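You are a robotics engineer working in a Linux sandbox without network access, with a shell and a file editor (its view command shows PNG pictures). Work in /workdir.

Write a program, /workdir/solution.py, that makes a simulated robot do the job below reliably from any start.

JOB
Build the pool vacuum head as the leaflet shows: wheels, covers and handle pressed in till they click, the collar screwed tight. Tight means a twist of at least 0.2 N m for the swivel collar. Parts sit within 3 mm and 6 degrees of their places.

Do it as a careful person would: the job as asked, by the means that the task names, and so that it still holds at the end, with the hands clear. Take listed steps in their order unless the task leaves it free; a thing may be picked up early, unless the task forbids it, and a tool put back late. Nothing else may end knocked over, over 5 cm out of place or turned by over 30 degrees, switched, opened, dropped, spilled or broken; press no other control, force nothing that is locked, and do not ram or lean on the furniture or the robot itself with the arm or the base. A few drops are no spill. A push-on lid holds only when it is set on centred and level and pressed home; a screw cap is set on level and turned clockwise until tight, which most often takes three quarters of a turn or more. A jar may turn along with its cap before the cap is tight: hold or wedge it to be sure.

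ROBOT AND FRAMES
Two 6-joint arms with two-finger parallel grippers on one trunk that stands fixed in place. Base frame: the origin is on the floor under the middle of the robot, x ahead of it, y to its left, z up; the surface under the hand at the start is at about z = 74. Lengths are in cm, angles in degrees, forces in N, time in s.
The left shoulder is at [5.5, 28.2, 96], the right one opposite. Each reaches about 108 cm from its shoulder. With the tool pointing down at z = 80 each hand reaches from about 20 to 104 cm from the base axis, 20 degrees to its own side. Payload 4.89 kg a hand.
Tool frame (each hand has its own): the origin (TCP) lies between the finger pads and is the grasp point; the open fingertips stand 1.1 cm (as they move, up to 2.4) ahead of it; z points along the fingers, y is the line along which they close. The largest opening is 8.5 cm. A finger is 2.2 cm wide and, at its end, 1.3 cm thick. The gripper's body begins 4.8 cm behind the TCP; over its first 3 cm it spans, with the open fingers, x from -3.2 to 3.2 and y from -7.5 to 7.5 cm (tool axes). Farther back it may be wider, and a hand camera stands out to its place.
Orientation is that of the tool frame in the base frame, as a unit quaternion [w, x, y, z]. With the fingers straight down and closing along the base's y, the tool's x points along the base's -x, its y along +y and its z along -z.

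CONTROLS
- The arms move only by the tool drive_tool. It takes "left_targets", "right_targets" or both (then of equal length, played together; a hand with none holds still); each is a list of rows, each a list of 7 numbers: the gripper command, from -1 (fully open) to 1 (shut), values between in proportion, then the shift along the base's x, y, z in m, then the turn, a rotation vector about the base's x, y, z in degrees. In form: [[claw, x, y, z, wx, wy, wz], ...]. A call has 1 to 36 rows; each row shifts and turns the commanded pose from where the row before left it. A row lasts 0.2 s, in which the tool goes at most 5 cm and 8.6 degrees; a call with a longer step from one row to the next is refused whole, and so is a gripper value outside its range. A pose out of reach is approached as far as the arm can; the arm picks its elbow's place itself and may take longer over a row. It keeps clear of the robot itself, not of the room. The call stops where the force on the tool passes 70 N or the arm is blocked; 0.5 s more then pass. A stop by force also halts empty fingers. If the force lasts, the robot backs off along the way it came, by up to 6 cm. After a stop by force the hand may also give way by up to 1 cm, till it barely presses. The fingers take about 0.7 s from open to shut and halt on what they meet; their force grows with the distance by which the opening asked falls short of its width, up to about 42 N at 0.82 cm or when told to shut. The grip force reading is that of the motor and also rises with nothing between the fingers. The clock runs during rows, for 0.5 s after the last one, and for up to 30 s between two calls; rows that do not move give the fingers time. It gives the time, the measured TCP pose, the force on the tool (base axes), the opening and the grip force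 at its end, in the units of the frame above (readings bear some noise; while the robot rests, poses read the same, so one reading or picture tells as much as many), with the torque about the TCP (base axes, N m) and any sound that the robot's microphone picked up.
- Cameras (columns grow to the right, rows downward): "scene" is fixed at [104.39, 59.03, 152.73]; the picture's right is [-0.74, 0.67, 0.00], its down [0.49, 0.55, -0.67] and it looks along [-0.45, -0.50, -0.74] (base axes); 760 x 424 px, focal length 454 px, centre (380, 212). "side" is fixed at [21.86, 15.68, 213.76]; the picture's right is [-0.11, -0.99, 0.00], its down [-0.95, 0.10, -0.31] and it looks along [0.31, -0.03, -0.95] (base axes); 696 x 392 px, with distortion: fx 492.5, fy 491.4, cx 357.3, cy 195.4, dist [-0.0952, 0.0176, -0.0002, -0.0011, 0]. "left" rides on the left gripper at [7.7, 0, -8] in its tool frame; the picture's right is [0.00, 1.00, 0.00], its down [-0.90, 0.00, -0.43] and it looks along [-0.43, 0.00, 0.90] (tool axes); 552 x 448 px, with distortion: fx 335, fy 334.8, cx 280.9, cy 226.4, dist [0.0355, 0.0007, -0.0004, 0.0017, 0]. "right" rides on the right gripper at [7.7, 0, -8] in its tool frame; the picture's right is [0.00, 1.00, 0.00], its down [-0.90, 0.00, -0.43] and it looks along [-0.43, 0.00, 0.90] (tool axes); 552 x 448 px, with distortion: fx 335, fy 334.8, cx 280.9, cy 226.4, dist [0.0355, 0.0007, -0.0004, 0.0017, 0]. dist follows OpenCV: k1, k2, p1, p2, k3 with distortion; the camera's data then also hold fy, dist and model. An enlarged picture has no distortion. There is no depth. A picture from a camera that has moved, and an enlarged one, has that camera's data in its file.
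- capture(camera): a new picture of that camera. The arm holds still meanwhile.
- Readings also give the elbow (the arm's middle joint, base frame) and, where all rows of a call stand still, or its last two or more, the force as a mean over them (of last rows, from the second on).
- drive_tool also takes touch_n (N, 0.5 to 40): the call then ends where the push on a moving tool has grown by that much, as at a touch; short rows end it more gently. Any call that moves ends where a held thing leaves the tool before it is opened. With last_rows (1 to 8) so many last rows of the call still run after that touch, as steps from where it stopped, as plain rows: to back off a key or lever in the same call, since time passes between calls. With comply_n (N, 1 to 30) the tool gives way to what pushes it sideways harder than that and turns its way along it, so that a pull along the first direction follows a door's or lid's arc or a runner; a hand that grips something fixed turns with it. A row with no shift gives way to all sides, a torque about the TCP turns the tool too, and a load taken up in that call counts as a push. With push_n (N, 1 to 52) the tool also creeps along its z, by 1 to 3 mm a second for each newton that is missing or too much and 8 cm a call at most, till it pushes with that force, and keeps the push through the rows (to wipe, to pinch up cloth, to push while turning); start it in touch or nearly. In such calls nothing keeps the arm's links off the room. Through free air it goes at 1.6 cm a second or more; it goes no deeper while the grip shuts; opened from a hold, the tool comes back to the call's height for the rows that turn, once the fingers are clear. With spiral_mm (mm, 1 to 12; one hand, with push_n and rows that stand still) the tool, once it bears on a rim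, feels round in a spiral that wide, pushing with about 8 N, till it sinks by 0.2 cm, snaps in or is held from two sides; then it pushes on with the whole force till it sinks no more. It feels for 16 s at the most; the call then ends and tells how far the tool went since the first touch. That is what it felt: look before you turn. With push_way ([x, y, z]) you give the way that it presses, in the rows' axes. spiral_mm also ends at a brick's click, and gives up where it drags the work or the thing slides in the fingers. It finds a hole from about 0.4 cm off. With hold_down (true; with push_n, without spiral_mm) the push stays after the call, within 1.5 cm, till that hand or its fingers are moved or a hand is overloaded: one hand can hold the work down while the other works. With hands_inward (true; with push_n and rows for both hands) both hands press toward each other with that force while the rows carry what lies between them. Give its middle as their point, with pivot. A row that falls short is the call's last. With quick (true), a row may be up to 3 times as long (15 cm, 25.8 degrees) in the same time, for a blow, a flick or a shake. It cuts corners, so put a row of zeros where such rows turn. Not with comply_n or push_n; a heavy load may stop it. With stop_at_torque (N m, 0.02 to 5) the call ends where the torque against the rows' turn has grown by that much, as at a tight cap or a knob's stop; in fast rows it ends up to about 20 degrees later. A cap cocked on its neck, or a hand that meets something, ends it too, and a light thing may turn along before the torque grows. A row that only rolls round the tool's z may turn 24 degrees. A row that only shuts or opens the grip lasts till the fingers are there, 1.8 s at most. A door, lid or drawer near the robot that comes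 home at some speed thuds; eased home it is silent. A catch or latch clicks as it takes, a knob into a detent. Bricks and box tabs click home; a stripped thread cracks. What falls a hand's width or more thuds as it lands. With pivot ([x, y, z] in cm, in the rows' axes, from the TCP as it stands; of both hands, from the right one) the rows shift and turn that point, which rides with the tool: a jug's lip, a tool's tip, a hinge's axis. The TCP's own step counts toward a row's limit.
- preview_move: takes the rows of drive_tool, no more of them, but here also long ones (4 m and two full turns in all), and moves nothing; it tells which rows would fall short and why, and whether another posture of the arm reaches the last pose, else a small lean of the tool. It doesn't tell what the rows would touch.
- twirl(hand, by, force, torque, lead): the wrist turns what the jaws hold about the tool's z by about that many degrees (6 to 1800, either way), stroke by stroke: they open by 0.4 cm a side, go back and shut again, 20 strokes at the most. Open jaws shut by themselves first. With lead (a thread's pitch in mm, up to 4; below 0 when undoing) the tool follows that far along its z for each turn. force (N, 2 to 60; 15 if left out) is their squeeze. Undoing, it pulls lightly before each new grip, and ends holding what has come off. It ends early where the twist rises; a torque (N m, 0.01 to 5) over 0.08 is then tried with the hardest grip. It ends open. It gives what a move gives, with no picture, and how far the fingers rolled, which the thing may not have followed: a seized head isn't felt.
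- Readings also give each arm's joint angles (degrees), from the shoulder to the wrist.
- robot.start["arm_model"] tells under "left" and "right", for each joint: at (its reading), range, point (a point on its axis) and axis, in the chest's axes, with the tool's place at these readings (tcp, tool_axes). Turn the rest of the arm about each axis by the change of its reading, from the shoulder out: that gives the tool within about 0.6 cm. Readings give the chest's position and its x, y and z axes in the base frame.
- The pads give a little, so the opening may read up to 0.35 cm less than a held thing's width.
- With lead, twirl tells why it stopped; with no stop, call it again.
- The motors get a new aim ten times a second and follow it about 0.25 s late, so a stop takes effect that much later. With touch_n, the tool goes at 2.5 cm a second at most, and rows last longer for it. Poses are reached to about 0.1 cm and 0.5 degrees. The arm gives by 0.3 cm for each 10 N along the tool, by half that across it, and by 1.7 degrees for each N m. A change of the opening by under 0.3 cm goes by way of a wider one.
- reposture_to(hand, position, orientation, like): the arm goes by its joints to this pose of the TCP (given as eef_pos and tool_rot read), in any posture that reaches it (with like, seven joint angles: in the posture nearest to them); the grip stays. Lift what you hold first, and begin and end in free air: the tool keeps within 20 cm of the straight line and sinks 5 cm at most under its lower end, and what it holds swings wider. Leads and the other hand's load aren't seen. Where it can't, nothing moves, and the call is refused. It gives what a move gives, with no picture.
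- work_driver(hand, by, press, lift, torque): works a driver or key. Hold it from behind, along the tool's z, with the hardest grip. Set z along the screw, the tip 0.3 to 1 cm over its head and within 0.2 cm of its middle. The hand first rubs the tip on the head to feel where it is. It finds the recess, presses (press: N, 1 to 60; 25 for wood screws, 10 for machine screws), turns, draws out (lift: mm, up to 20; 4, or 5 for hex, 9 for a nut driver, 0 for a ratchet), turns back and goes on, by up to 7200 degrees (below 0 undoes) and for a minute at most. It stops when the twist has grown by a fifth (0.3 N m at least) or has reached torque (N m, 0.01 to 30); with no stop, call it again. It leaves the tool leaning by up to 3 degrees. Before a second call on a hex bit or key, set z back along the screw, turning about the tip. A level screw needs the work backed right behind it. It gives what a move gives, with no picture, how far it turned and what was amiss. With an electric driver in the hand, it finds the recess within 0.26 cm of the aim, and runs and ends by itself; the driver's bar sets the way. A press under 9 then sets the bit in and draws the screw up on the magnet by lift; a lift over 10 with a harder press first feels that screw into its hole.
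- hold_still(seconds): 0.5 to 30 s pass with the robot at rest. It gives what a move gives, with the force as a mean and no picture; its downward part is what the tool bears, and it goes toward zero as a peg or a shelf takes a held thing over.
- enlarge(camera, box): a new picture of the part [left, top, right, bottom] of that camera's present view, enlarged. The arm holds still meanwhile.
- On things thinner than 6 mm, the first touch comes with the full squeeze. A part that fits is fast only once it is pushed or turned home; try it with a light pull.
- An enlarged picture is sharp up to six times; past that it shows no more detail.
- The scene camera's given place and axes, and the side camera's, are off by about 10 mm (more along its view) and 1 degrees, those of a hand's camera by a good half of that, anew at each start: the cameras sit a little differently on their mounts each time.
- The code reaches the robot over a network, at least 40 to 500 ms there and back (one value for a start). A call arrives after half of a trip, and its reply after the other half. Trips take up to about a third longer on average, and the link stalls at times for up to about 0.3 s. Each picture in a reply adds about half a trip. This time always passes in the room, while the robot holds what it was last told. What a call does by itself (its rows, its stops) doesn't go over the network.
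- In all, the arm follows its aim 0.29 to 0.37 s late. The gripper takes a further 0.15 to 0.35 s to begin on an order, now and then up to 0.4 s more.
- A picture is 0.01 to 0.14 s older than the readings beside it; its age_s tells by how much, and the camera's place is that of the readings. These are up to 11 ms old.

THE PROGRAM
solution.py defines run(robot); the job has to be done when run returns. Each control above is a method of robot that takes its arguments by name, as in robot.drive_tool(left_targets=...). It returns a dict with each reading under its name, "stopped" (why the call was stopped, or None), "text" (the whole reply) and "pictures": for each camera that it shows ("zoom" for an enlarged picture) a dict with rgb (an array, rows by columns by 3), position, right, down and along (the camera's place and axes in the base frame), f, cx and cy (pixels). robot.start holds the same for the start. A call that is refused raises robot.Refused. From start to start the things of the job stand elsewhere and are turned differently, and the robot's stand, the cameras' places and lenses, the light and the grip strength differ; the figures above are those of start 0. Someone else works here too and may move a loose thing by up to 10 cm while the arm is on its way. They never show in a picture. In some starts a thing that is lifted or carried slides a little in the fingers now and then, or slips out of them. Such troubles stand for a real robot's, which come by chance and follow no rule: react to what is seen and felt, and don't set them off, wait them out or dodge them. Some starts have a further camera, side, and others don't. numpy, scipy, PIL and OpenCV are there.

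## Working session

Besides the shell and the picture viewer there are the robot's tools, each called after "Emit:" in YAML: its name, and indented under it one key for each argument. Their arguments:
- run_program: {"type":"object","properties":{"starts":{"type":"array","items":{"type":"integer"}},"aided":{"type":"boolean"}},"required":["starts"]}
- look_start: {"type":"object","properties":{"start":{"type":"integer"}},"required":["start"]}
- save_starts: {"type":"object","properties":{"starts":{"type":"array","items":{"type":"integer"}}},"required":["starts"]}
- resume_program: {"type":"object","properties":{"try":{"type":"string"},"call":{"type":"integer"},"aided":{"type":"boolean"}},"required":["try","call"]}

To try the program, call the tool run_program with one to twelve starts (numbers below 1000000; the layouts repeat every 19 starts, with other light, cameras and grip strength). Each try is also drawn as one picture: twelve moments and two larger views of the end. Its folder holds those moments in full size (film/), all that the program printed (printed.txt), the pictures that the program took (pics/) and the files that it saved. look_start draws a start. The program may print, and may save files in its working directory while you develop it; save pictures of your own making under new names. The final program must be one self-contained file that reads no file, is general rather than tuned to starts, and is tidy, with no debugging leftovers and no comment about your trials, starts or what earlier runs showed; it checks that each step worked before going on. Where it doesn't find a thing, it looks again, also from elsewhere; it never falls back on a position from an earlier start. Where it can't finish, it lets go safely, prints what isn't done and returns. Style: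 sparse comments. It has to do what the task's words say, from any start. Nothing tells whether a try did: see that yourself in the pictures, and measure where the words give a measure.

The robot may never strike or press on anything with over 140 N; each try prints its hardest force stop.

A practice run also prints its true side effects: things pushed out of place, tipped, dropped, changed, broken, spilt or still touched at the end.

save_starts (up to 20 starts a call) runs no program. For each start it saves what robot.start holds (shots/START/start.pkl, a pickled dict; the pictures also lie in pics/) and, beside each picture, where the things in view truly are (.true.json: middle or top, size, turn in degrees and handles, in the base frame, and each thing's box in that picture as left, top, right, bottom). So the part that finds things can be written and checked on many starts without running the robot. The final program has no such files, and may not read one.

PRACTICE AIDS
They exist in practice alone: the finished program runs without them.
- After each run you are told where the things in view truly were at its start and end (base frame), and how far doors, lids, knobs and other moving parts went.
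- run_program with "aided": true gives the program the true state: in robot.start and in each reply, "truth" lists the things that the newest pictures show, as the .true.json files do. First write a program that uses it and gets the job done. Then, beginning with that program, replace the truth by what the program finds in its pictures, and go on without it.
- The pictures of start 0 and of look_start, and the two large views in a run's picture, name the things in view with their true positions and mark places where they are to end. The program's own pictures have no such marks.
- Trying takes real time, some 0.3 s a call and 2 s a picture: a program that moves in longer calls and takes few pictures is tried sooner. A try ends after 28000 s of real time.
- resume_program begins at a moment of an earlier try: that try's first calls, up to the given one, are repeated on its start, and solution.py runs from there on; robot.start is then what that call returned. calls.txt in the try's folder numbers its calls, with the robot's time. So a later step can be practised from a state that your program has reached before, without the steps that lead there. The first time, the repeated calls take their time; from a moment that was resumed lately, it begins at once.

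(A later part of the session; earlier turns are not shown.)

```bash
cd /workdir && sed -n 420,800p solution.py
```

```text
        return np.uint8(np.minimum(distances, 255).round())

    def project(self, points):
        q = apply(self.back, points)
        depth = np.maximum(q[..., 2], 1e-3)
        return self.f * q[..., :2] / depth[..., None] + self.centre, depth

    def rays(self, pixels):
        flat = (pixels - self.centre) / self.f
        return np.concatenate([flat, np.ones_like(flat[..., :1])], -1) @ self.T[:3, :3].T

    def cells(self, points):
        """Row and column of each point; those outside the picture fall on its blocked border."""
        pixels = np.clip(self.project(points)[0] + 0.5, 0, self.size - 1).astype(int)
        return pixels[..., 1], pixels[..., 0]

    def sees(self, points, others=()):
        return (self.blocked[self.cells(points)] == 0) & ~hidden(points, self.eye, others)

    def outline(self, shape, T, others=()):
        """Visible edge points of a shape: own coordinates, pixels, normals in the picture, cm per pixel."""
        edges = shape.outline(apply(inverse(T), self.eye))
        edges = edges[self.sees(apply(T, edges[:, :3]), others)]
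        pixels, depth = self.project(apply(T, edges[:, :3]))
        ahead, _ = self.project(apply(T, edges[:, :3] + 0.01 * edges[:, 3:]))
        return edges[:, :3], pixels, unit(ahead - pixels)[:, ::-1] * [1, -1], depth / self.f

    def sample(self, image, pixels):
        pixels = pixels.astype(np.float32)
        return cv2.remap(image, pixels[..., 0], pixels[..., 1], cv2.INTER_LINEAR, borderMode=cv2.BORDER_REPLICATE)

    def nearest_edges(self, pixels, normals, reach):
        """For each pixel, the offset along its normal to the likeliest edge, and that edge's clearness."""
        count = int(min(np.ceil(reach.max()), 60)) + 2
        steps = np.arange(-count, count + 1.0)
        across = pixels[:, None] + steps[:, None] * normals[:, None]
        along = 1.5 * normals[:, None, ::-1] * [1, -1]
        lanes = [self.sample(self.smooth, across + k * along) for k in (-1, 0, 1)]
        slope = np.linalg.norm(np.gradient(sum(lanes) / 3, axis=1), axis=2)
        askew = np.linalg.norm(lanes[2] - lanes[0], axis=2) / 3
        peak = (slope[:, 1:-1] >= slope[:, :-2]) & (slope[:, 1:-1] > slope[:, 2:])
        clear = np.clip(slope - 1.5 * askew - 1.0, 0, None)[:, 1:-1]
        clear = peak * clear / (clear + 4)
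        best = np.argmax(clear * np.exp(-(steps[1:-1] / reach[:, None]) ** 2), 1)
        rows = np.arange(len(pixels))
        a, b, c = (slope[rows, best + k] for k in range(3))
        offset = steps[best + 1] + np.clip(0.5 * (a - c) / np.minimum(a - 2 * b + c, -1e-6), -0.5, 0.5)
        return offset, clear[rows, best] * (np.abs(offset) < 1.5 * reach)

    def match(self, shape, T, reach, others=()):
        """Edge points of the shape, each with the normal of the sight plane through its edge in the picture."""
        points, pixels, normals, scale = self.outline(shape, T, others)
        if not len(points):
            return points, points, scale, scale
        offset, clear = self.nearest_edges(pixels, normals, np.maximum(reach / scale, 1.5))
        found = pixels + offset[:, None] * normals
        planes = unit(np.cross(self.rays(found), self.rays(found + normals[:, ::-1] * [1, -1])))
        return points, planes, clear, scale


def edge_weights(miss, clear, scale, reach):
    spread = np.maximum(0.35 * reach, 0.7 * scale)
    return clear / (1 + (miss / spread) ** 2) ** 2 / (0.08 ** 2 + scale ** 2)


def stiffness(shift, tilt, R=np.eye(3)):
    """Weights that hold a pose within the given spreads along and about the axes R."""
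    weights = np.zeros((6, 6))
    weights[:3, :3] = R @ np.diag(np.ones(3) / np.square(shift)) @ R.T
    weights[3:, 3:] = R @ np.diag(np.ones(3) / np.radians(tilt) ** 2) @ R.T
    return weights


FREE = stiffness(2, 30)
LEVEL = stiffness((5, 5, 0.005), (0.02, 0.02, 60))
SETTLED = stiffness((1, 1, 0.08), 30)


def fit(shape, T, views, reaches, held=LEVEL, others=()):
    """Moves the pose till the shape's edges lie on the edges in the views."""
    start, spin = T, np.r_[0, 0, 0, T[:3, :3] @ shape.axis]
    held = held + 1e8 * np.outer(spin, spin)
    for reach in reaches:
        matches = [(view.eye, *view.match(shape, T, reach, others)) for view in views]
        for _ in range(4):
            drift = np.r_[T[:3, 3] - start[:3, 3], cv2.Rodrigues(T[:3, :3] @ start[:3, :3].T)[0].ravel()]
            H, g = held.copy(), held @ drift
            for eye, points, planes, clear, scale in matches:
                arms = points @ T[:3, :3].T
                miss = ((arms + T[:3, 3] - eye) * planes).sum(1)
                J = np.hstack([planes, np.cross(arms, planes)])
                JW = J.T * edge_weights(miss, clear, scale, reach)
                H, g = H + JW @ J, g + JW @ miss
            T = twisted(T, -np.linalg.solve(H, g))
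    return T


def search(shape, poses, shifts, views, others=(), slack=0.4):
    """Tries each pose at each shift against the edges in the views; the best first, as (score, pose)."""
    found = []
    for T in poses:
        total, count = np.zeros(len(shifts)), 10
        for view in views:
            outline = view.outline(shape, T, others)
            points, _, normals, scale = (rows[::len(rows) // int(15 * shape.radius + 20) + 1] for rows in outline)
            way = np.rint(np.arctan2(normals[:, 1], normals[:, 0]) * 8 / np.pi).astype(int) % 8
            rows, columns = view.cells(apply(T, points) + shifts[:, None])
            miss = view.edge_distances[way, rows, columns] * scale
            total += np.maximum(1 - (miss / np.hypot(slack, 1.5 * scale)) ** 2, 0).sum(1)
            count += len(points)
        found.append((total.max() / count, shifted(T, shifts[total.argmax()])))
    return sorted(found, key=lambda item: -item[0])


def agreement(shape, T, views, others=()):
    """How well the shape's visible edges show in the views, from 0 to 1."""
    total, count = 0.0, 20
    for view in views:
        points, planes, clear, scale = view.match(shape, T, 0.08, others)
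        miss = ((apply(T, points) - view.eye) * planes).sum(1)
        total += (np.minimum(1.5 * clear, 1) * np.exp(-0.5 * (miss / np.maximum(0.06, scale)) ** 2)).sum()
        count += len(points)
    return total / count


def calibrate(shape, poses, views):
    """From a level shape's pose as each view shows it: its true pose, and the camera's mount."""
    mount, T = views[0].mount, pose(poses[0][:3, 3], turn(EZ, yaw_of(poses[0])))
    prior = np.zeros((12, 12))
    prior[:6, :6], prior[6:, 6:] = stiffness(5, (0.02, 0.02, 60)), stiffness(1, 1)
    for reach in (None, 0.2, 0.12, 0.08):
        matches = []
        for view, seen_at in zip(views, poses):
            points, planes, clear, scale = view.match(shape, T if reach else seen_at, reach or 0.1)
            matches.append((view, points, planes @ view.T[:3, :3], clear, scale))
        for _ in range(4):
            drift = np.r_[np.zeros(6), mount[:3, 3], cv2.Rodrigues(mount[:3, :3])[0].ravel()]
            H, g = prior.copy(), prior @ drift
            for view, points, planes, clear, scale in matches:
                camera, R = view.stated @ mount, view.stated[:3, :3]
                planes = planes @ camera[:3, :3].T
                arms = points @ T[:3, :3].T
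                sights = arms + T[:3, 3] - camera[:3, 3]
                miss = (sights * planes).sum(1)
                J = np.hstack([planes, np.cross(arms, planes), -planes @ R, -np.cross(sights, planes) @ R])
                JW = J.T * edge_weights(miss, clear, scale, reach or 10)
                H, g = H + JW @ J, g + JW @ miss
            step = -np.linalg.solve(H, g)
            T = twisted(T, step[:6])
            mount[:] = twisted(mount, step[6:])
        for view in views:
            view.update()
    return T


def ground_plan(views, colour, grid, masks=None):
    """For each point of the grid, the share of the views seeing it that show the colour there."""
    shown, seen = np.zeros((2, *grid.shape[:2]), np.float32)
    for view, mask in zip(views, masks or [view.blocked for view in views]):
        cells = view.cells(grid)
        visible = mask[cells] == 0
        seen += visible
        shown += visible & view.colours[colour][cells]
    return shown / (seen + 0.3)


def level_grid(centre, span, step):
    points = centre + lattice((span, span, 0), step)
    return points.reshape(int(np.sqrt(len(points))), -1, 3)


def sweep(views, marks, centre, span, yaws, step=1.0):
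    """The level pose near centre whose marks (colour, weight, points) best show their colours, with its score."""
    reach = int(span / step)
    rim = int(max(np.linalg.norm(points[:, :2], axis=1).max() for _, _, points in marks) / step) + 1
    scores = np.zeros((len(yaws), 2 * reach + 1, 2 * reach + 1), np.float32)
    for colour, weight, points in marks:
        for z in np.unique(points[:, 2]):
            grid = level_grid(centre + z * EZ, (reach + rim) * step, step)
            plan = weight / len(points) * ground_plan(views, colour, grid)
            for score, yaw in zip(scores, yaws):
                for i, j, _ in np.rint(points[points[:, 2] == z] @ turn(EZ, yaw).T / step).astype(int) + rim:
                    score += plan[i:i + 2 * reach + 1, j:j + 2 * reach + 1]
    k, i, j = np.unravel_index(scores.argmax(), scores.shape)
    return pose(centre + step * np.array([i - reach, j - reach, 0]), turn(EZ, yaws[k])), scores.max()


# ---------------------------------------------------------------- arms

DOWN = np.diag([-1.0, 1, -1])
CAMERA_AT, CAMERA_AXIS = np.array([7.7, 0, -8]), unit(np.array([-0.43, 0, 0.9]))
ARM_OFFSET, WRIST_LINK, WRIST_BACK = 13.4, 10.0, 24.2
LONGEST, SHORTEST, MOST_ROLL, WIDEST = 80.9, 18.0, 170, 8.5

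Posture = namedtuple('Posture', 'spare roll wound joints')


def fingertip(gap):
    return 2.42 - 0.0315 * max(gap - 2, 0) ** 2


def gripper(gap):
    """Fingers, knuckles, body and camera in the tool frame."""
    tip, solids = fingertip(gap), []
    for s in (-1, 1):
        solids += [Solid((1.1, 0.675, 1.9), (0, s * (gap / 2 + 0.675), tip - 1.9)),
                   Solid((1.8, 1.5, 1.2), (0, s * (gap / 2 + 1.7), tip - 4.7))]
    return Shape(solids + [Solid((2.0, 1.6, 3.0), (0, s * 5.9, -6.6)) for s in (-1, 1)] + [
        Solid((3.2, 4.3, 3.0), (0, 0, -7.8)), Solid((4.5, 5.0), (0, 0, -15.0)),
        Solid((1.5, 2.0, 2.3), (-4.0, 0, -10.2)), Solid((3.7, 2.2, 2.5), (6.7, 0, -9.7))], step=3)


TWIRLING = Shape([Solid((7.8, 2), (*BOSS, 8)), Solid((11, 3.5), (*BOSS, 12)), Solid((7, 12), (*BOSS, 26))], step=2)
GRIPPERS = {quarter: gripper(quarter / 4) for quarter in range(35)}


def gripper_at(gap):
    return GRIPPERS[int(np.clip(round(4 * gap), 0, 34))]


def facing(yaw, pitch=0, roll=0):
    """A tool orientation; a positive pitch turns the fingers toward the camera's side."""
    return turn(EZ, yaw) @ turn(EY, pitch) @ turn(EX, roll) @ DOWN


def lean_and_yaw(T):
    lean = aligning(-EZ, T[:3, 2])
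    return turn_vector(lean), yaw_of(lean.T @ T[:3, :3] @ DOWN)


def looking_at(target, distance, R):
    return pose(target - R @ (CAMERA_AT + distance * CAMERA_AXIS), R)


class Trouble(Exception):
    """A step did not go as planned."""


SETBACKS = Trouble, ValueError, cv2.error


class Rig:
    """The robot and its newest readings."""

    def __init__(self, robot):
        self.robot, self.reading, self.mover = robot, robot.start, None

    def call(self, control, **arguments):
        try:
            reply = getattr(self.robot, control)(**arguments)
        except self.robot.Refused as refusal:
            raise Trouble(f'{control} was refused: {refusal}') from refusal
        if 'left_eef_pos' in reply:
            self.reading = reply
        return reply


class Hand:
    def __init__(self, rig, side):
        self.rig, self.side = rig, side
        self.sign = 1 if side == 'left' else -1
        self.base = np.array(rig.reading['chest position']) + rig.reading['arm_model'][side]['point'][0]
        self.mount = np.eye(4)
        self.opening = WIDEST
        self.aim = self.lately = self.T
        self.heard = ''
        self.part, self.width = None, 0

    def read(self, name):
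        return self.rig.reading[f'{self.side}_{name}']

    @property
    def T(self):
        w, *v = self.read('tool_rot')
        return pose(self.read('eef_pos'), Rotation.from_quat([*v, w]).as_matrix())

    @property
    def gap(self):
        return self.read('finger_gap')

    @property
    def holds(self):
        return self.part is not None and self.width - 0.7 < self.gap < self.width + 0.4

    def solve(self, T):
        """For tool poses: the reach to spare, the last joint's roll, the wound-up yaw, points on wrist and forearm."""
        z = T[..., :3, 2]
        wrist = T[..., :3, 3] - WRIST_BACK * z - self.base
        far = np.maximum(np.hypot(wrist[..., 0], wrist[..., 1]), ARM_OFFSET)
        heading = np.arctan2(wrist[..., 1], wrist[..., 0]) + self.sign * np.arcsin(ARM_OFFSET / far)
        left = np.stack([-np.sin(heading), np.cos(heading), 0 * heading], -1)
        link = unit(np.cross(z, left))
        knee = wrist - WRIST_LINK * link
        end = knee + self.sign * ARM_OFFSET * left
        span = np.linalg.norm(end, axis=-1)
        roll = np.degrees(np.arctan2((link * T[..., :3, 1]).sum(-1), -(link * T[..., :3, 0]).sum(-1)))
        spare = np.where((span > SHORTEST) & (np.abs(roll) < MOST_ROLL), LONGEST - span, -np.inf)
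        joints = np.stack([wrist, knee, (knee + end) / 2, end, 0.85 * end + 2 * EZ], -2) + self.base
        return Posture(spare, roll, np.degrees(heading) - roll, joints)

    def between(self, A, B, step):
        """Poses on the straight way from A to B, turning the way that the wrist has room for."""
        (lean_a, yaw_a), (lean_b, yaw_b) = lean_and_yaw(A), lean_and_yaw(B)
        spin = yaw_b - yaw_a
        spin += 360 * round((self.solve(B).wound - self.solve(A).wound - spin) / 360)
        count = int(np.ceil(max(apart(A, B) / step, (abs(spin) + np.linalg.norm(lean_b - lean_a)) / 8.3, 1)))
        return [pose(A[:3, 3] + t * (B[:3, 3] - A[:3, 3]),
                     turn(lean_a + t * (lean_b - lean_a), 1) @ facing(yaw_a + t * spin))
                for t in np.arange(1, count + 1) / count]

    def take_over(self):
        """While the other arm moves, this one's aim is reset to where it stands."""
        if self.rig.mover is not self:
            self.rig.mover, self.aim = self, self.T

    def drive(self, rows, **options):
        claw = 1 - 2 * self.opening / WIDEST
        rows = [[float(value) for value in (claw, *row)] for row in rows]
        reply = self.rig.call('drive_tool', **{f'{self.side}_targets': rows}, **options)
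        self.heard += str(reply.get('heard') or '')
        return reply['stopped']

    def follow(self, poses, **options):
        """Drives through the poses; returns why it stopped short, if it did."""
        self.take_over()
        for first in range(0, len(poses), 36):
            path = [self.aim] + poses[first:first + 36]
            stopped = self.drive([np.r_[(B[:3, 3] - A[:3, 3]) / 100, turn_vector(B[:3, :3] @ A[:3, :3].T)]
                                  for A, B in zip(path, path[1:])], **options)
            reached = int(np.argmin([apart(T, self.T) for T in path])) if stopped else len(path) - 1
            self.lately = path[max(reached - 4, 0)]
            if stopped:
                self.settle(path[reached], unit(path[-1][:3, 3] - path[0][:3, 3]))
                return stopped
            self.settle(path[-1])
        return None

    def settle(self, goal, stopped_along=np.zeros(3)):
        """Each move lands a little off by chance, so only part of the miss is taken as lasting."""
        miss = self.T[:3, 3] - goal[:3, 3]
        askew = turn_vector(self.T[:3, :3] @ goal[:3, :3].T)
        if np.linalg.norm(miss) > 1.5 or np.linalg.norm(askew) > 3:
            self.aim = self.T
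        else:
            short = (miss @ stopped_along) * stopped_along
            self.aim = turned(shifted(goal, short + 0.35 * (miss - short)), turn(askew, 0.35))

    def go(self, T, step=4.5, **options):
        self.take_over()
        return self.follow(self.between(self.aim, T, step), **options)

    def grip(self, opening):
        self.take_over()
        self.opening = float(np.clip(opening, 0, WIDEST))
        self.drive([np.zeros(6)])

    def twirl(self, **options):
        reply = self.rig.call('twirl', hand=self.side, **options)
        self.rig.mover, self.aim, self.opening = self, self.T, min(self.gap, WIDEST)
        self.heard += str(reply.get('heard') or '')
        return reply['stopped'], reply['fingers rolled']

    def view(self, picture=None):
        picture = picture or self.rig.call('capture', camera=self.side)['pictures'][self.side]
        return View(picture, self.mount, [(gripper_at(self.gap), self.T)])

    def within_reach(self, T):
        """The pose, drawn toward the arm's base as far as need be."""
        while -np.inf < (spare := self.solve(T).spare) < 0.1 and np.linalg.norm((self.base - T[:3, 3])[:2]) > 40:
            T = shifted(T, (0.2 - spare) * unit((self.base - T[:3, 3]) * [1, 1, 0]))
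        return T

    def bearing(self, point):
        x, y, _ = point - self.base
        return np.degrees(np.arctan2(y, x))


# ---------------------------------------------------------------- what lies on the table

TILTS = [turn(R @ EX, 28) for R in turns(EZ, 8)]
```

```bash
cd /workdir && sed -n 800,1215p solution.py
```

```text
class Part:
    def __init__(self, kind, T):
        self.kind, self.T = kind, T


def footprint(shape, T):
    return cv2.convexHull(apply(T, shape.skin)[:, :2].astype(np.float32))


def clearest(views, point, count):
    """The nearest views that have the surroundings of the point in sight."""
    around = point + lattice((2, 2, 0), 2)
    open_views = [view for view in views if view.sees(around).mean() > 0.75]
    return sorted(open_views, key=lambda view: np.linalg.norm(view.eye - point))[:count]


def likeness(shape, T, views, others):
    """How well edges and colour bear out a part: grey within its outline, and little grey just outside."""
    inside, outside = [], []
    for view in views:
        mask = view.silhouette(apply(T, skin) for skin in shape.skins)
        rim = cv2.dilate(mask, np.ones((13, 13))) > cv2.dilate(mask, np.ones((5, 5)))
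        inside.append(view.colours['grey'][mask > view.blocked])
        outside.append(view.colours['grey'][rim > view.blocked])
    inside, outside = (np.r_[np.concatenate(flags), 0].mean() for flags in (inside, outside))
    return agreement(shape, T, views, others) * min(2.5 * inside, 1) * (1 - 0.7 * outside)


class Scene:
    def __init__(self):
        self.plate = None
        self.top = None
        self.fixtures = []
        self.loose = []
        self.fitted = []
        self.leads = []

    @property
    def table(self):
        return self.plate[2, 3] - PLATE_HEIGHT

    def on_plate(self, but=()):
        return [(part.kind.shape, self.plate @ part.T) for part in self.fitted if part not in but]

    def parts_near(self, point, reach, but=()):
        things = self.on_plate(but) + [(part.kind.shape, part.T) for part in self.loose if part not in but]
        return [(shape, T) for shape, T in things if np.linalg.norm(T[:3, 3] - point) < reach + shape.radius]

    def unfastened(self, seat):
        """The fitted parts round a seat that have not clicked in and that no later part covers."""
        near = [part for part in self.fitted if apart(part.T, seat) < 3]
        return [part for part in near if not part.kind.clicks and part.kind is near[-1].kind]

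    def missing(self):
        known = [part.kind for part in self.loose + self.fitted]
        return [kind for kind in KINDS if known.count(kind) < len(kind.seats)]

    def open_seats(self, kind):
        return [seat for seat in kind.seats if not any(p.kind is kind and apart(p.T, seat) < 1 for p in self.fitted)]

    def loosen(self, parts):
        for part in parts:
            self.fitted.remove(part)
            self.loose.append(Part(part.kind, self.plate @ part.T))

    def lose(self, part):
        self.loose.remove(part)
        self.leads.append(part.T[:3, 3])

    def review(self, view):
        """Forgets the loose parts whose places the view shows to be bare."""
        for part in self.loose[:]:
            sight = view.eye - part.T[:3, 3]
            points = apply(part.T, part.kind.shape.skin)
            if np.linalg.norm(sight) < 50 and angle_between(sight, EZ) < 55 and view.sees(points).mean() > 0.8:
                if view.colours['grey'][view.silhouette([points]) > view.blocked].mean() < 0.15:
                    self.lose(part)

    def obstacles(self, but=(), beside=()):
        """Points on everything that stands on the table, each with the room to leave round it."""
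        things = [(shape, T, 0) for shape, T in [(PLATE, self.plate), *self.on_plate(but)]] + [*self.fixtures, *beside]
        things += [(part.kind.shape, part.T, 0.15) for part in self.loose if part not in but]
        return np.vstack([np.c_[apply(T, shape.skin), np.full(len(shape.skin), pad)] for shape, T, pad in things])

    def from_edge(self, point):
        return cv2.pointPolygonTest(self.top, (float(point[0]), float(point[1])), True)

    def overhangs(self, points):
        """Whether any of the points juts out past the table's ends, where the room is not known."""
        (near, right), (_, left) = self.top.min(0)[0], self.top.max(0)[0]
        beyond = np.maximum(points[..., 1] - left, right - points[..., 1])
        return (beyond > 3 + 1.5 * np.maximum(near + 12 - points[..., 0], 0)).any(-1)

    def plate_in(self, view, span, depth=0.0, either_way=False, hiding=()):
        """The plate's pose as one view shows it, sought up to span aside and depth along the line of sight."""
        T, shape = self.plate, PLATE.carrying([(part.kind.shape, part.T) for part in self.fitted])
        if span:
            T, _ = sweep([view], PLATE_MARKS, T[:3, 3], span, yaw_of(T) + 2 * np.arange(-span, span + 1), 0.5)
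        sight = unit(view.eye - T[:3, 3])
        shifts = np.vstack([lattice((1.2, 1.2, 0), 0.3) + k * sight for k in lattice((depth, 0, 0), 0.8)[:, 0]])
        poses = [turned(T, turn(EZ, a + b)) for a in (0, 180)[:1 + either_way] for b in (-4, -2, 0, 2, 4)]
        held = stiffness((2, 2, depth + 0.03), (0.3 * depth + 0.02, 0.3 * depth + 0.02, 10))
        fits = [fit(shape, T, [view], (0.4, 0.2, 0.12), held, hiding)
                for _, T in search(shape, poses, shifts, [view], hiding)[:2]]
        return max(((agreement(shape, T, [view], hiding), T) for T in fits), key=lambda item: item[0])

    def calibrate_on(self, views):
        """Fits the plate and the camera's mount to the views, the clearest first; True where all agree."""
        for span, depth in ((8, 3.2), (4, 1.6), (4, 1.6)):
            found = [self.plate_in(view, span, depth, either_way=True) for view in views]
            best = max(score for score, _ in found)
            chosen = [(T, view) for (score, T), view in zip(found, views) if score > 0.75 * best]
            self.plate = calibrate(PLATE, *zip(*chosen))
            for view in views:
                view.update()
            scores = [agreement(PLATE, self.plate, [view]) for view in views]
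            if len(chosen) == len(views) and min(scores) > 0.48:
                return True
        return min(scores) > 0.48

    def find_fixtures(self, views):
        centre = self.plate[:3, 3] - PLATE_HEIGHT * EZ
        self.fixtures = []
        for shape, marks, yaws, pad in ((LEAFLET, LEAFLET_MARKS, range(-60, 61, 4), 2.0),
                                        (HOLDER, HOLDER_MARKS, range(0, 180, 5), 0.05)):
            T, score = sweep(views, marks, centre, 60, yaws)
            if score > 0.4:
                self.fixtures.append((shape, fit(shape, T, clearest(views, T[:3, 3], 5), (1, 0.5, 0.25)), pad))
        grid = level_grid(centre, 90, 1)
        green = np.uint8(cv2.GaussianBlur(ground_plan(views, 'table', grid), (0, 0), 0.7) > 0.5)
        _, labels, sizes, _ = cv2.connectedComponentsWithStats(cv2.dilate(green, np.ones((5, 5))))
        largest = labels == 1 + sizes[1:, cv2.CC_STAT_AREA].argmax()
        self.top = cv2.convexHull(grid[largest & (green > 0)][:, :2].astype(np.float32))

    def grey_plan(self, views, grid):
        """Where on the grid something grey or white stands."""
        corners = np.c_[self.top[:, 0], np.full(len(self.top), self.table)]
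        border = np.vstack([line(a, b, 2)[:, :3] for a, b in zip(corners, np.roll(corners, 1, 0))])
        leaflet = [apply(T, shape.skin) for shape, T, _ in self.fixtures if shape is LEAFLET]
        masks = [cv2.dilate(view.blocked | view.silhouette(leaflet) | 1 - view.silhouette([border]), np.ones((11, 11)))
                 for view in views]
        share = np.maximum(*(ground_plan(views, 'grey', grid + z * EZ, masks) for z in (1.75, 3.1)))
        plan = np.uint8(cv2.GaussianBlur(share, (0, 0), 0.8) > 0.45)
        cv2.drawContours(plan, cv2.findContours(plan, cv2.RETR_EXTERNAL, cv2.CHAIN_APPROX_NONE)[0], -1, 1, -1)
        return plan

    def recognise(self, places, kinds, views, fallen):
        """The likeliest part at one of the places, with its score; a fallen one may lie any way and higher up."""
        seed = places.mean(0)
        views, others = clearest(views, seed + 1.5 * EZ, 4), self.parts_near(seed, 6)
        if not views:
            return 0, None
        shifts = np.vstack([places - seed + z * EZ for z in ((0, 0.7, 1.4, 2.0) if fallen else (0,))])

        def likeliest(choices, count):
            guesses = [(score, kind, T) for kind, poses in choices
                       for score, T in search(kind.shape, poses, shifts, views[:3], others)[:2]]
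            return [(kind, T) for _, kind, T in sorted(guesses, key=lambda guess: -guess[0])[:count]]

        def leaning(kind, T):
            T = fit(kind.shape, T, views, (0.5, 0.3, 0.2, 0.12), FREE, others)
            return 0.9 * likeness(kind.shape, T, views, others), Part(kind, T)

        choices = [(kind, [shifted(T, seed) for T in headings]) for kind in kinds
                   for headings in (kind.headings if fallen or kind is WHEEL else kind.headings[:1])]
        found = []
        for kind, T in likeliest(choices, 8 if fallen else 5):
            T = fit(kind.shape, T, views, (0.4, 0.25, 0.15), LEVEL, others)
            found.append((likeness(kind.shape, T, views, others), Part(kind, T)))
            if (fallen or kind is WHEEL) and len(views) > 1:
                score, part = leaning(kind, T)
                if abs(part.T[2, 3] - T[2, 3]) > 0.5 or angle_between(part.T[2, :3], T[2, :3]) > 10:
                    found.append((score, part))
        if fallen and len(views) > 2 and max(score for score, _ in found) < 0.45:
            choices = [(kind, [shifted(turned(T, R), seed + 0.6 * EZ) for T in headings[::2] for R in TILTS])
                       for kind in kinds if kind is not HANDLE for headings in kind.headings]
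            found += [leaning(kind, T) for kind, T in likeliest(choices, 4)]
        return max(found, key=lambda item: item[0])

    def find_parts(self, views, centre, span, fallen):
        """Adds the missing parts that the views show; returns the places of grey things not recognised."""
        step = 0.4
        grid = level_grid(np.array([*centre[:2], self.table]), span, step)
        plan = self.grey_plan(views, grid)

        def erase(shape, T):
            outline = np.rint((footprint(shape, T) - grid[0, 0, :2]) / step).astype(np.int32)[..., ::-1]
            cv2.fillConvexPoly(plan, outline, 0)
            cv2.polylines(plan, [outline], True, 0, 5)

        for thing in self.parts_near(centre, 2 * span):
            erase(*thing)
        doubts = []
        while self.missing():
            count, labels, sizes, _ = cv2.connectedComponentsWithStats(plan, connectivity=4)
            if count < 2 or sizes[1:, cv2.CC_STAT_AREA].max() * step ** 2 < 2:
                break
            blob = labels == 1 + sizes[1:, cv2.CC_STAT_AREA].argmax()
            inner = cv2.distanceTransform(np.uint8(blob), cv2.DIST_L2, 3)
            places = grid[cv2.dilate(np.uint8(inner > min(0.7 * inner.max(), 3)), np.ones((3, 3))) > 0]
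            score, part = self.recognise(places[::len(places) // 400 + 1], self.missing(), views, fallen)
            if score > 0.35 and all(apart(part.T, T) > 1.6 for _, T in self.parts_near(part.T[:3, 3], 3)):
                self.loose.append(part)
                erase(part.kind.shape, part.T)
            else:
                doubts.append(places.mean(0))
                plan[blob] = 0
        return doubts


# ---------------------------------------------------------------- planning

DEPTHS = ((1.2, 0), (0.85, 1), (0.55, 2), (0.33, 4), (0.1, 8), (-0.2, 16))
MOST_LEAN, FITTING_LEAN, LIFT, RELEASE = 65, 25, 8.0, 0.9
ROOMY, SNUG = 0.24, 0.05

Grasps = namedtuple('Grasps', 'poses widths costs')
Plan = namedtuple('Plan', 'cost hand part grasp width margin')


@functools.cache
def grasps(kind):
    """Tool poses in the part's frame at which only the pads touch it."""
    found = []
    for point, closing, width, cost in kind.grips:
        for R in turns(closing, 36):
            ahead = -R[:, 2]
            for depth, shallow in DEPTHS[:4] if kind in (WHEEL, SWIVEL, HANDLE) else DEPTHS:
                G = pose(point + (depth - fingertip(width)) * ahead, np.c_[np.cross(closing, ahead), closing, ahead])
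                found.append((G, width, cost + shallow))
    return Grasps(*map(np.array, zip(*found)))


def lean_of(T):
    return np.degrees(np.arccos(np.clip(-T[..., 2, 2], -1, 1)))


class Planner:
    """Chooses grasps and ways for one hand that keep clear of everything but the given parts."""

    def __init__(self, scene, hand, but=(), beside=()):
        self.scene, self.hand = scene, hand
        self.obstacles = scene.obstacles(but, beside)
        self.movable = self.obstacles[self.obstacles[:, 3] > 0.1]
        self.wound = hand.solve(hand.T).wound
        self.margin = SNUG if hand.part else ROOMY

    def costs(self, poses, most_lean=MOST_LEAN):
        """What each tool pose costs in lean, stretch and turning; infinite where it is out of reach."""
        costs, lean = np.full(poses.shape[:-2], np.inf), lean_of(poses)
        chosen = lean <= most_lean
        low, high = (self.hand.solve(poses[chosen] + np.outer([0, 0, z, 0], [0, 0, 0, 1])) for z in (0, LIFT))
        spare = np.minimum(low.spare, high.spare)
        cost = 0.4 * lean[chosen] + 0.015 * np.abs(low.wound - self.wound) + 3 * np.clip(2 - spare, 0, 2)
        fine = (spare > 0.3) & (np.abs(low.roll) < 160) & (low.joints[..., 2].min(-1) > self.scene.table + 8)
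        costs[chosen] = np.where(fine & ~self.scene.overhangs(low.joints), cost, np.inf)
        return costs

    def arm_clear(self, T):
        posture = self.hand.solve(T)
        tall = self.obstacles[self.obstacles[:, 2] > posture.joints[:, 2].min() - 9]
        gaps = np.linalg.norm(tall[:, None, :3] - posture.joints, axis=2) - tall[:, 3:]
        return posture.spare > 0 and gaps.min(initial=9) > 6.5 and not self.scene.overhangs(posture.joints)

    def crowding(self, T, width, margin=None):
        """The cost of having the fingers at T and coming from above; infinite where something is in the way."""
        shut, opened, margin = gripper_at(width), gripper_at(width + RELEASE), margin or self.margin
        if shut.lowest(T) < self.scene.table + max(margin, 0) + 0.1 or shut.room(T, self.obstacles) < margin:
            return np.inf
        above = [shifted(T, z * EZ) for z in (0, 1.5, 4, LIFT)]
        if any(opened.room(U, self.obstacles) < margin for U in above) or not self.arm_clear(T):
            return np.inf
        return 5 * (2 - opened.room(T, self.movable))

    def cheapest(self, poses, costs, width, limit=np.inf, margin=None):
        best = limit, None
        for k in np.argsort(costs)[:30]:
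            if costs[k] >= best[0]:
                break
            cost = costs[k] + self.crowding(poses[k], width, margin)
            if cost < best[0]:
                best = cost, k
        return best

    def placing(self, kind, G, width, goal, limit=np.inf):
        """The cheapest of a goal's poses for a part held by the grasp G: (cost, the part's pose)."""
        turned_parts = (goal.rests[:, None] @ kind.likes).reshape(-1, 4, 4)
        upright = lean_of(turned_parts @ G) <= goal.most_lean
        targets = (goal.frames[:, None] @ turned_parts[upright]).reshape(-1, 4, 4)
        extra = goal.frame_costs[:, None] + np.repeat(goal.rest_costs, len(kind.likes))[upright]
        costs = self.costs(targets @ G) + extra.ravel() + goal.lean_cost * lean_of(targets @ G)
        cost, k = self.cheapest(targets @ G, costs, width, limit)
        return cost, None if k is None else targets[k]

    def plan(self, part, goal, limit, margin):
        """The cheapest way under the limit to take the part to the goal; below 0 the margin lets the fingers brush."""
        kind, best = part.kind, None
        options = grasps(kind)
        picks = part.T @ kind.likes @ options.poses[:, None]
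        pick_costs = self.costs(picks)
        leans = lean_of(goal.rests[:, None, None] @ kind.likes[:, None] @ options.poses).min(1)
        place_bounds = np.where(leans <= goal.most_lean, (0.4 + goal.lean_cost) * leans, np.inf)
        place_bounds = (place_bounds + goal.rest_costs[:, None]).min(0) + goal.frame_costs.min()
        bounds = options.costs + pick_costs.min(1) + place_bounds
        for g in np.argsort(bounds):
            if bounds[g] >= limit - 2:
                break
            G, width, cost = (column[g] for column in options)
            if gripper_at(width + 0.75).distance(apply(inverse(G), kind.shape.skin)).min() < 0.25:
                continue
            pick_cost, k = self.cheapest(picks[g], pick_costs[g], width, limit - cost - place_bounds[g], margin)
            if k is None:
                continue
            place_cost, target = self.placing(kind, G, width, goal, limit - cost - pick_cost)
            if target is not None:
                limit = cost + pick_cost + place_cost
                best = Plan(limit, self.hand, part, kind.likes[k] @ G, width, margin)
        return best

    def bodies(self):
        carried = [(self.hand.part.kind.shape, self.hand.part.T)] if self.hand.part else []
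        return [(gripper_at(max(self.hand.opening, self.hand.gap)), np.eye(4))] + carried

    def above_table(self, T):
        return min(shape.lowest(T @ H) for shape, H in self.bodies()) - self.scene.table

    def free(self, T):
        room = min(shape.room(T @ H, self.obstacles) for shape, H in self.bodies())
        return room > 1.2 and self.above_table(T) > 3 and self.arm_clear(T)

    def route(self, goal):
        """Poses that raise the hand, take it over everything as low as is safe, and lower it to the goal."""
        hand = self.hand
        step = 3.5 if hand.part else 4.8
        tall = [part.T[:2, 3] for part in self.scene.loose if part.kind is HANDLE]

        def raised(T, height):
            return hand.within_reach(shifted(T, max(height - self.above_table(T), 0) * EZ))

        def joined(stops):
            return [T for A, B in zip(stops, stops[1:]) if not np.allclose(A, B) for T in hand.between(A, B, step)]

        def passes(T):
            near_tall = any(np.linalg.norm(T[:2, 3] - place) < 10 for place in tall)
            return self.free(T) and not (near_tall and self.above_table(T) < 13)

        hand.take_over()
        near_side = self.scene.plate[:3, 3] - 8 * EX
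        for hubs in ([], [pose(near_side, facing(hand.bearing(near_side)))]):
            for height in (6, 8.5, 13.5, 22, 33)[0 if hand.part else 2:]:
                stops = [raised(T, height) for T in (hand.aim, *hubs, goal)]
                if all(passes(T) for T in joined(stops)):
                    return joined([hand.aim, *stops, goal])
        raise Trouble('there is no clear way')

    def rest_on_plate(self):
        """A tool pose with the shut fingertips on this hand's end of the plate, leaning away from the middle."""
        plate, poses, costs = self.scene.plate, [], []
        end = np.sign(plate[:3, 0] @ (self.hand.base - plate[:3, 3]))
        for lean, spin in itertools.product((25, 35, 15, 45), range(0, 360, 90)):
            T = plate @ pose((end * 14.5, 0, 0), facing(0, end * lean) @ turn(EZ, spin))
            T = shifted(T, -fingertip(0) * T[:3, 2])
            poses.append(shifted(T, (plate[2, 3] + 0.5 - gripper_at(0).lowest(T)) * EZ))
            costs.append(abs(lean - 27) - 0.4 * lean)
        _, k = self.cheapest(np.array(poses), self.costs(np.array(poses)) + costs, 0)
        return None if k is None else shifted(poses[k], -0.5 * EZ)

    def over_collar(self, collar):
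        """An upright tool pose with the fingers round the collar, where the wrist has room to turn both ways."""
        width = COLLAR.grips[0][2]
        poses = self.scene.plate @ collar.T @ COLLAR.likes @ pose((fingertip(width) - 0.45) * EZ, DOWN)
        _, k = self.cheapest(poses, self.costs(poses) + 0.03 * np.abs(self.hand.solve(poses).roll), width)
        return None if k is None else poses[k]

    def viewpoints(self, target, distance):
        """Free poses from which the camera sees the target, each from another side."""
        found = []
        for yaw in (0, -75, 75, -40, 40):
            poses = [looking_at(target, distance + extra, facing(self.hand.bearing(target) + yaw, pitch))
                     for extra in (0, 10) for pitch in (0, -15, -30)]
            found += [T for T in poses if self.above_table(T) > 13 and self.free(T)][:1]
        return found


Goal = namedtuple('Goal', 'frames frame_costs rests rest_costs most_lean lean_cost')


def seat_goal(scene, seat, most_lean):
    return Goal(scene.plate[None], np.zeros(1), seat[None], np.zeros(1), most_lean, 0.6)


def table_goal(scene, part, fitter, away_from=()):
    """Free spots on the table: best near the part, in the fitter's reach, and upright or with its top toward it."""
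    kind, spots = part.kind, []
    obstacles = scene.obstacles([part])
    tree = cKDTree(obstacles[obstacles[:, 2] < scene.table + 13, :2])
    for spot in np.array([*scene.plate[:2, 3], scene.table]) + lattice((39, 54, 0), 3):
        room = min(tree.query(spot[:2])[0], scene.from_edge(spot) - 1) - kind.shape.radius
        if room > 1 and all(np.linalg.norm((spot - place)[:2]) > 17 for place in away_from):
            too_far = max(np.linalg.norm((spot - fitter.base)[:2]) - 84, 0)
            spots.append((3 * too_far + 3 * max(5 - room, 0) + 0.1 * np.linalg.norm(spot - part.T[:3, 3]), spot))
    if not spots:
        raise Trouble('there is no free spot on the table')
    chosen = []
    for cost, spot in sorted(spots, key=lambda item: item[0]):
        if len(chosen) < 24 and all(np.linalg.norm(spot - other) > 5 + len(chosen) / 2 for _, other in chosen):
            chosen.append((cost, spot))
    frames = [pose(spot, R) for _, spot in chosen for R in turns(EZ, 12)]
    frame_costs = np.repeat([cost for cost, _ in chosen], 12)
    if part.T[2, 2] < 0.9:
        frame_costs += [0.1 * angle_between(T[:2, 0], (fitter.base - T[:3, 3])[:2]) for T in frames]
    rests = np.array(kind.rests[::2] if kind is WHEEL else kind.rests)
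    rest_costs = np.array([angle_between(rest[:3, 2], EZ) for rest in rests])
    return Goal(np.array(frames), frame_costs, rests, rest_costs, MOST_LEAN, 0)
```

```bash
cd /workdir && sed -n 1215,1500p solution.py
```

```text
    return Goal(np.array(frames), frame_costs, rests, rest_costs, MOST_LEAN, 0)


# ---------------------------------------------------------------- the job

TABLE_NEAR = 74.0
TOUCH, HOLD_DOWN = 4, 15
TORQUE, PITCH = 0.45, 3.0


def above(T, height):
    return shifted(T, height * EZ)


def seating_error(kind, seat, T):
    """How far a pose is from a seat, in cm and degrees, for the nearest of the turns that look alike."""
    turns_left, axis = (inverse(seat) @ T @ kind.likes)[:, :3, :3], kind.shape.axis
    if axis.any():
        return apart(seat, T), min(angle_between(axis, R @ axis) for R in turns_left)
    return apart(seat, T), np.linalg.norm(turn_vector(turns_left), axis=1).min()


class Job:
    def __init__(self, robot):
        self.rig = Rig(robot)
        self.hands = [Hand(self.rig, side) for side in ('left', 'right')]
        self.scene = Scene()
        self.tight = False

    # ---- moving

    def move(self, hand, goal, but=(), beside=()):
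        """Takes the hand through free air; before the table is surveyed it stays high and goes straight."""
        if self.scene.top is None:
            stopped = hand.go(goal)
        else:
            stopped = hand.follow(Planner(self.scene, hand, but, beside).route(goal))
        if stopped or apart(hand.T, goal) > 2:
            raise Trouble(f'the {hand.side} hand did not get through: {stopped}')
        if hand.part and not hand.holds:
            raise Trouble(f'the {hand.part.kind.name} slipped out')

    def home(self, hand):
        return pose(hand.base + [32, hand.sign * 12.2, 9], facing(0))

    def park(self, hand):
        if apart(hand.T, self.home(hand)) > 3:
            self.move(hand, self.home(hand))

    def travel(self, hand, goal, but=()):
        for other in self.hands:
            if other is not hand:
                self.park(other)
        self.move(hand, goal, but)

    def lower(self, hand, goal, start, step, beyond=0.0):
        """Feels its way down from start above the goal; returns at what height it met something."""
        heights = np.linspace(start, -beyond, int((start + beyond) / step) + 2)[1:]
        stopped = hand.follow([above(goal, z) for z in heights], touch_n=TOUCH)
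        return hand.T[2, 3] - goal[2, 3] if stopped else -np.inf

    def back_off(self, hand, height):
        hand.take_over()
        hand.go(hand.within_reach(above(hand.aim, height)), 2)

    def let_go(self, hand):
        hand.grip(hand.width + RELEASE)
        hand.part = None
        self.back_off(hand, LIFT)

    # ---- looking

    def look(self, hand):
        view = hand.view()
        self.scene.review(view)
        return view

    def survey(self):
        """Finds the plate, calibrates both hand cameras on it, and maps the table."""
        pictures = self.rig.robot.start['pictures']
        self.spot_plate([hand.view(pictures[hand.side]) for hand in self.hands] + [View(pictures['scene'], np.eye(4))])
        views = []
        for hand in self.hands:
            views += self.calibrate(hand) + self.overview(hand)
        self.scene.find_fixtures(views)
        self.scene.leads = self.scene.find_parts(views, self.scene.plate[:3, 3] + 8 * EX, 60, False)

    def spot_plate(self, views):
        centre = np.array([65, 0, TABLE_NEAR + PLATE_HEIGHT])
        for hand in [*self.hands, None]:
            self.scene.plate, score = sweep(views, PLATE_MARKS, centre, 50, range(0, 180, 5))
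            if score > 0.45:
                return
            if hand:
                views = views + self.overview(hand, centre)
        raise Trouble('the plate is not to be seen')

    def calibrate(self, hand):
        scene = self.scene
        for attempt in range(3):
            views = []
            hand.mount[:] = np.eye(4)
            for yaw, pitch in ((-80, 0), (0, 25), (0, -20), (80, 0)):
                middle = scene.plate[:3, 3]
                R = facing(hand.bearing(middle) + hand.sign * yaw * (1 - 0.15 * attempt), pitch)
                self.travel(hand, hand.within_reach(looking_at(middle, 30, R)))
                views.append(hand.view())
            if scene.calibrate_on(views):
                return views
            picture = self.rig.call('capture', camera='scene')['pictures']['scene']
            self.spot_plate([views[-1], View(picture, np.eye(4))])
        raise Trouble(f'the {hand.side} camera could not be calibrated')

    def overview(self, hand, centre=None):
        x, y, z = self.scene.plate[:3, 3] if centre is None else centre
        views = []
        if self.scene.top is None:
            self.travel(hand, hand.within_reach(pose((*hand.T[:2, 3], z + 29.6), facing(0))))
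        for ahead, aside in ((-10, 14), (14, 14), (14, 38), (-10, 38)):
            at = x + ahead, np.clip(y + hand.sign * aside, -54, 54), z + 29.6
            self.travel(hand, hand.within_reach(pose(at, facing(0))))
            views.append(hand.view())
        return views

    def nearer_hand(self, point):
        return min(self.hands, key=lambda hand: np.linalg.norm(hand.base - point) - 8 * (hand is self.rig.mover))

    def views_of(self, place, hand=None, distance=28):
        """Yields views of a place from one side after another."""
        hand = hand or self.nearer_hand(place)
        for T in Planner(self.scene, hand).viewpoints(place, distance):
            try:
                self.travel(hand, T)
            except Trouble:
                if hand.part:
                    raise
            else:
                yield self.look(hand)

    def relocate_plate(self, hand):
        scene = self.scene
        for view in self.views_of(scene.plate[:3, 3], hand, 34):
            hiding = [(hand.part.kind.shape, hand.T @ hand.part.T)] if hand.part else []
            score, T = scene.plate_in(view, 16, either_way=True, hiding=hiding)
            if score > 0.48:
                scene.plate = above(T, scene.plate[2, 3] - T[2, 3])
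                return
        raise Trouble('the plate is not where it was')

    def find_missing(self, kind):
        """Follows up the places where parts were lost; searches the whole table when none of this kind is known."""
        scene = self.scene
        for widen in (False, True):
            if widen and not any(part.kind is kind for part in scene.loose):
                views = [view for hand in self.hands for view in self.overview(hand)]
                scene.leads += scene.find_parts(views, scene.plate[:3, 3] + 8 * EX, 60, True)
            for _ in range(6):
                if not (scene.leads and scene.missing()):
                    break
                place = np.array([*scene.leads.pop(0)[:2], scene.table + 1])
                views = list(itertools.islice(self.views_of(place), 3))
                doubts = scene.find_parts(views, place, 18, True)
                scene.leads += [doubt for doubt in doubts if np.linalg.norm(doubt - place) > 6]
            scene.leads = []
        if not any(part.kind is kind for part in scene.loose):
            raise Trouble('none is to be seen')

    def refine(self, part, view, span):
        """Corrects a loose part's pose from a close view; False where it is not there."""
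        shape, others = part.kind.shape, self.scene.parts_near(part.T[:3, 3], 8, [part])
        others.append((PLATE, self.scene.plate))
        yaws = [0] if abs(part.T[2, :3] @ shape.axis) > 0.9 else range(-30, 31, 10)
        poses = [turned(part.T, turn(EZ, yaw)) for yaw in yaws]
        starts = [part.T, search(shape, poses, lattice((span, span, 0), 0.2), [view], others)[0][1]]
        fits = [fit(shape, T, [view], (0.3, 0.2, 0.12), LEVEL, others) for T in starts]
        scores = [likeness(shape, T, [view], others) for T in fits]
        best = fits[int(scores[1] > scores[0] + 0.02)]
        if max(scores) > 0.28:
            part.T = best
        return max(scores) > 0.28

    def see_plate(self, view, hiding=()):
        """Corrects the plate's pose from a close view; returns how much too high that view shows things."""
        score, T = self.scene.plate_in(view, 0, hiding=hiding)
        bias = T[2, 3] - self.scene.plate[2, 3]
        if score < 0.42:
            return None
        self.scene.plate = above(pose(T[:3, 3], turn(EZ, yaw_of(T))), -bias)
        return bias

    def see_held(self, hand, view, bias):
        """Corrects the held part's place in the fingers, where it may have slid."""
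        shape, expected, R = hand.part.kind.shape, above(hand.T @ hand.part.T, bias), hand.T[:3, :3]

        def sought(axis, angles, shifts):
            poses = [turned(expected, turn(axis, angle)) for angle in angles]
            return search(shape, poses, shifts, [view], slack=0.2)[0][1]

        reaches, sliding = (0.25, 0.15, 0.1), stiffness((0.5, 0.1, 0.5), (0.3, 10, 0.3), R)
        spun = sought(EZ, range(-15, 16, 5), lattice((0.3, 0.3, 0), 0.1))
        slid = sought(R[:, 1], range(-24, 25, 6), lattice((1.2, 0, 1.2), 0.2) @ R.T)
        fits = [fit(shape, T, [view], reaches) for T in (expected, spun)]
        fits += [fit(shape, T, [view], reaches, sliding) for T in (fits[0], slid)]
        scores = np.array([agreement(shape, T, [view]) for T in fits]) + [0.08, 0.05, 0, 0]
        if scores.max() < 0.3:
            raise Trouble('it does not show in the fingers as expected')
        hand.part.T = inverse(hand.T) @ above(fits[scores.argmax()], -bias)

    def view_of_seat(self, hand, seat):
        """A close view of a seat that also fixes the plate's pose, with its bias."""
        view = self.look(hand)
        if (bias := self.see_plate(view)) is not None:
            return view, bias
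        self.relocate_plate(hand)
        for view in self.views_of((self.scene.plate @ seat)[:3, 3], hand, 22):
            if (bias := self.see_plate(view)) is not None:
                return view, bias
        raise Trouble('the plate does not show clearly')

    def sits_right(self, part, view, bias):
        scene, shape = self.scene, part.kind.shape
        others = scene.on_plate([part]) + [(PLATE, scene.plate)]
        expected = above(scene.plate @ part.T, bias)
        fits = [fit(shape, expected, [view], (0.3, 0.2, 0.12), held, others) for held in (LEVEL, SETTLED)]
        scores = [agreement(shape, T, [view], others) for T in fits]
        off, askew = seating_error(part.kind, expected, fits[int(scores[1] > scores[0] + 0.15)])
        return max(scores) > 0.3 and off < 0.3 and askew < 8

    def inspect(self, hand, seat):
        """Looks at the unfastened parts round a seat; those that sit badly count as loose again."""
        view, bias = self.view_of_seat(hand, seat)
        astray = [part for part in self.scene.unfastened(seat) if not self.sits_right(part, view, bias)]
        self.scene.loosen(astray)
        if astray:
            raise Trouble(f'the {astray[0].kind.name} does not sit right')

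    # ---- handling

    def pick(self, plan):
        scene, hand, part = self.scene, plan.hand, plan.part
        planner = Planner(scene, hand, [part])
        wide = gripper_at(plan.width + 2 * RELEASE)
        roomy = all(wide.room(above(part.T @ plan.grasp, z), planner.obstacles) > 0.4 for z in (0, 2, 4))
        hand.opening = plan.width + RELEASE * (1 + roomy)
        self.travel(hand, above(part.T @ plan.grasp, LIFT), [part])
        view = self.look(hand)
        if part in scene.loose and not self.refine(part, view, 1.2):
            scene.lose(part)
        if part not in scene.loose:
            raise Trouble('it is not where it was')
        goal = part.T @ plan.grasp
        if Planner(scene, hand, [part]).crowding(goal, plan.width, plan.margin - 0.2) == np.inf:
            raise Trouble('the fingers have no room round it')
        clear = min(apply(part.T, part.kind.shape.skin)[:, 2].max() - wide.lowest(goal) + 0.6, LIFT - 0.5)
        hand.go(above(goal, clear), 2)
        if self.lower(hand, goal, clear, 0.4) > 0.45 - plan.margin:
            scene.lose(part)
            raise Trouble('the fingers met something on the way down')
        held = inverse(plan.grasp)
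        hand.grip(0)
        held[[0, 2], 3] = (inverse(hand.T) @ part.T)[[0, 2], 3]
        hand.part, hand.width = Part(part.kind, held), plan.width
        scene.loose.remove(part)
        if not hand.holds:
            raise Trouble('the fingers did not close on it')

    def set_down(self, hand, spots):
        scene, part = self.scene, hand.part
        _, target = Planner(scene, hand).placing(part.kind, inverse(part.T), hand.width, spots)
        if target is None:
            raise Trouble('there is nowhere to set it down')
        self.travel(hand, above(target @ inverse(part.T), 4.5))
        self.see_held(hand, self.look(hand), 0)
        goal = target @ inverse(part.T)
        hand.go(above(goal, 1.5), 0.5, touch_n=TOUCH)
        if not -1 < self.lower(hand, goal, 1.5, 0.15, 1.2) < 0.8 or not hand.holds:
            raise Trouble('it did not come down on the table')
        scene.loose.append(Part(part.kind, target))
        self.let_go(hand)

    def line_up(self, hand, seat):
        """Holds the part over its seat and looks at both; returns the tool's pose that seats it."""
        scene, part = self.scene, hand.part
        for _ in range(3):
            goal = seat_goal(scene, seat, FITTING_LEAN + 5)
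            _, target = Planner(scene, hand).placing(part.kind, inverse(part.T), hand.width, goal)
```

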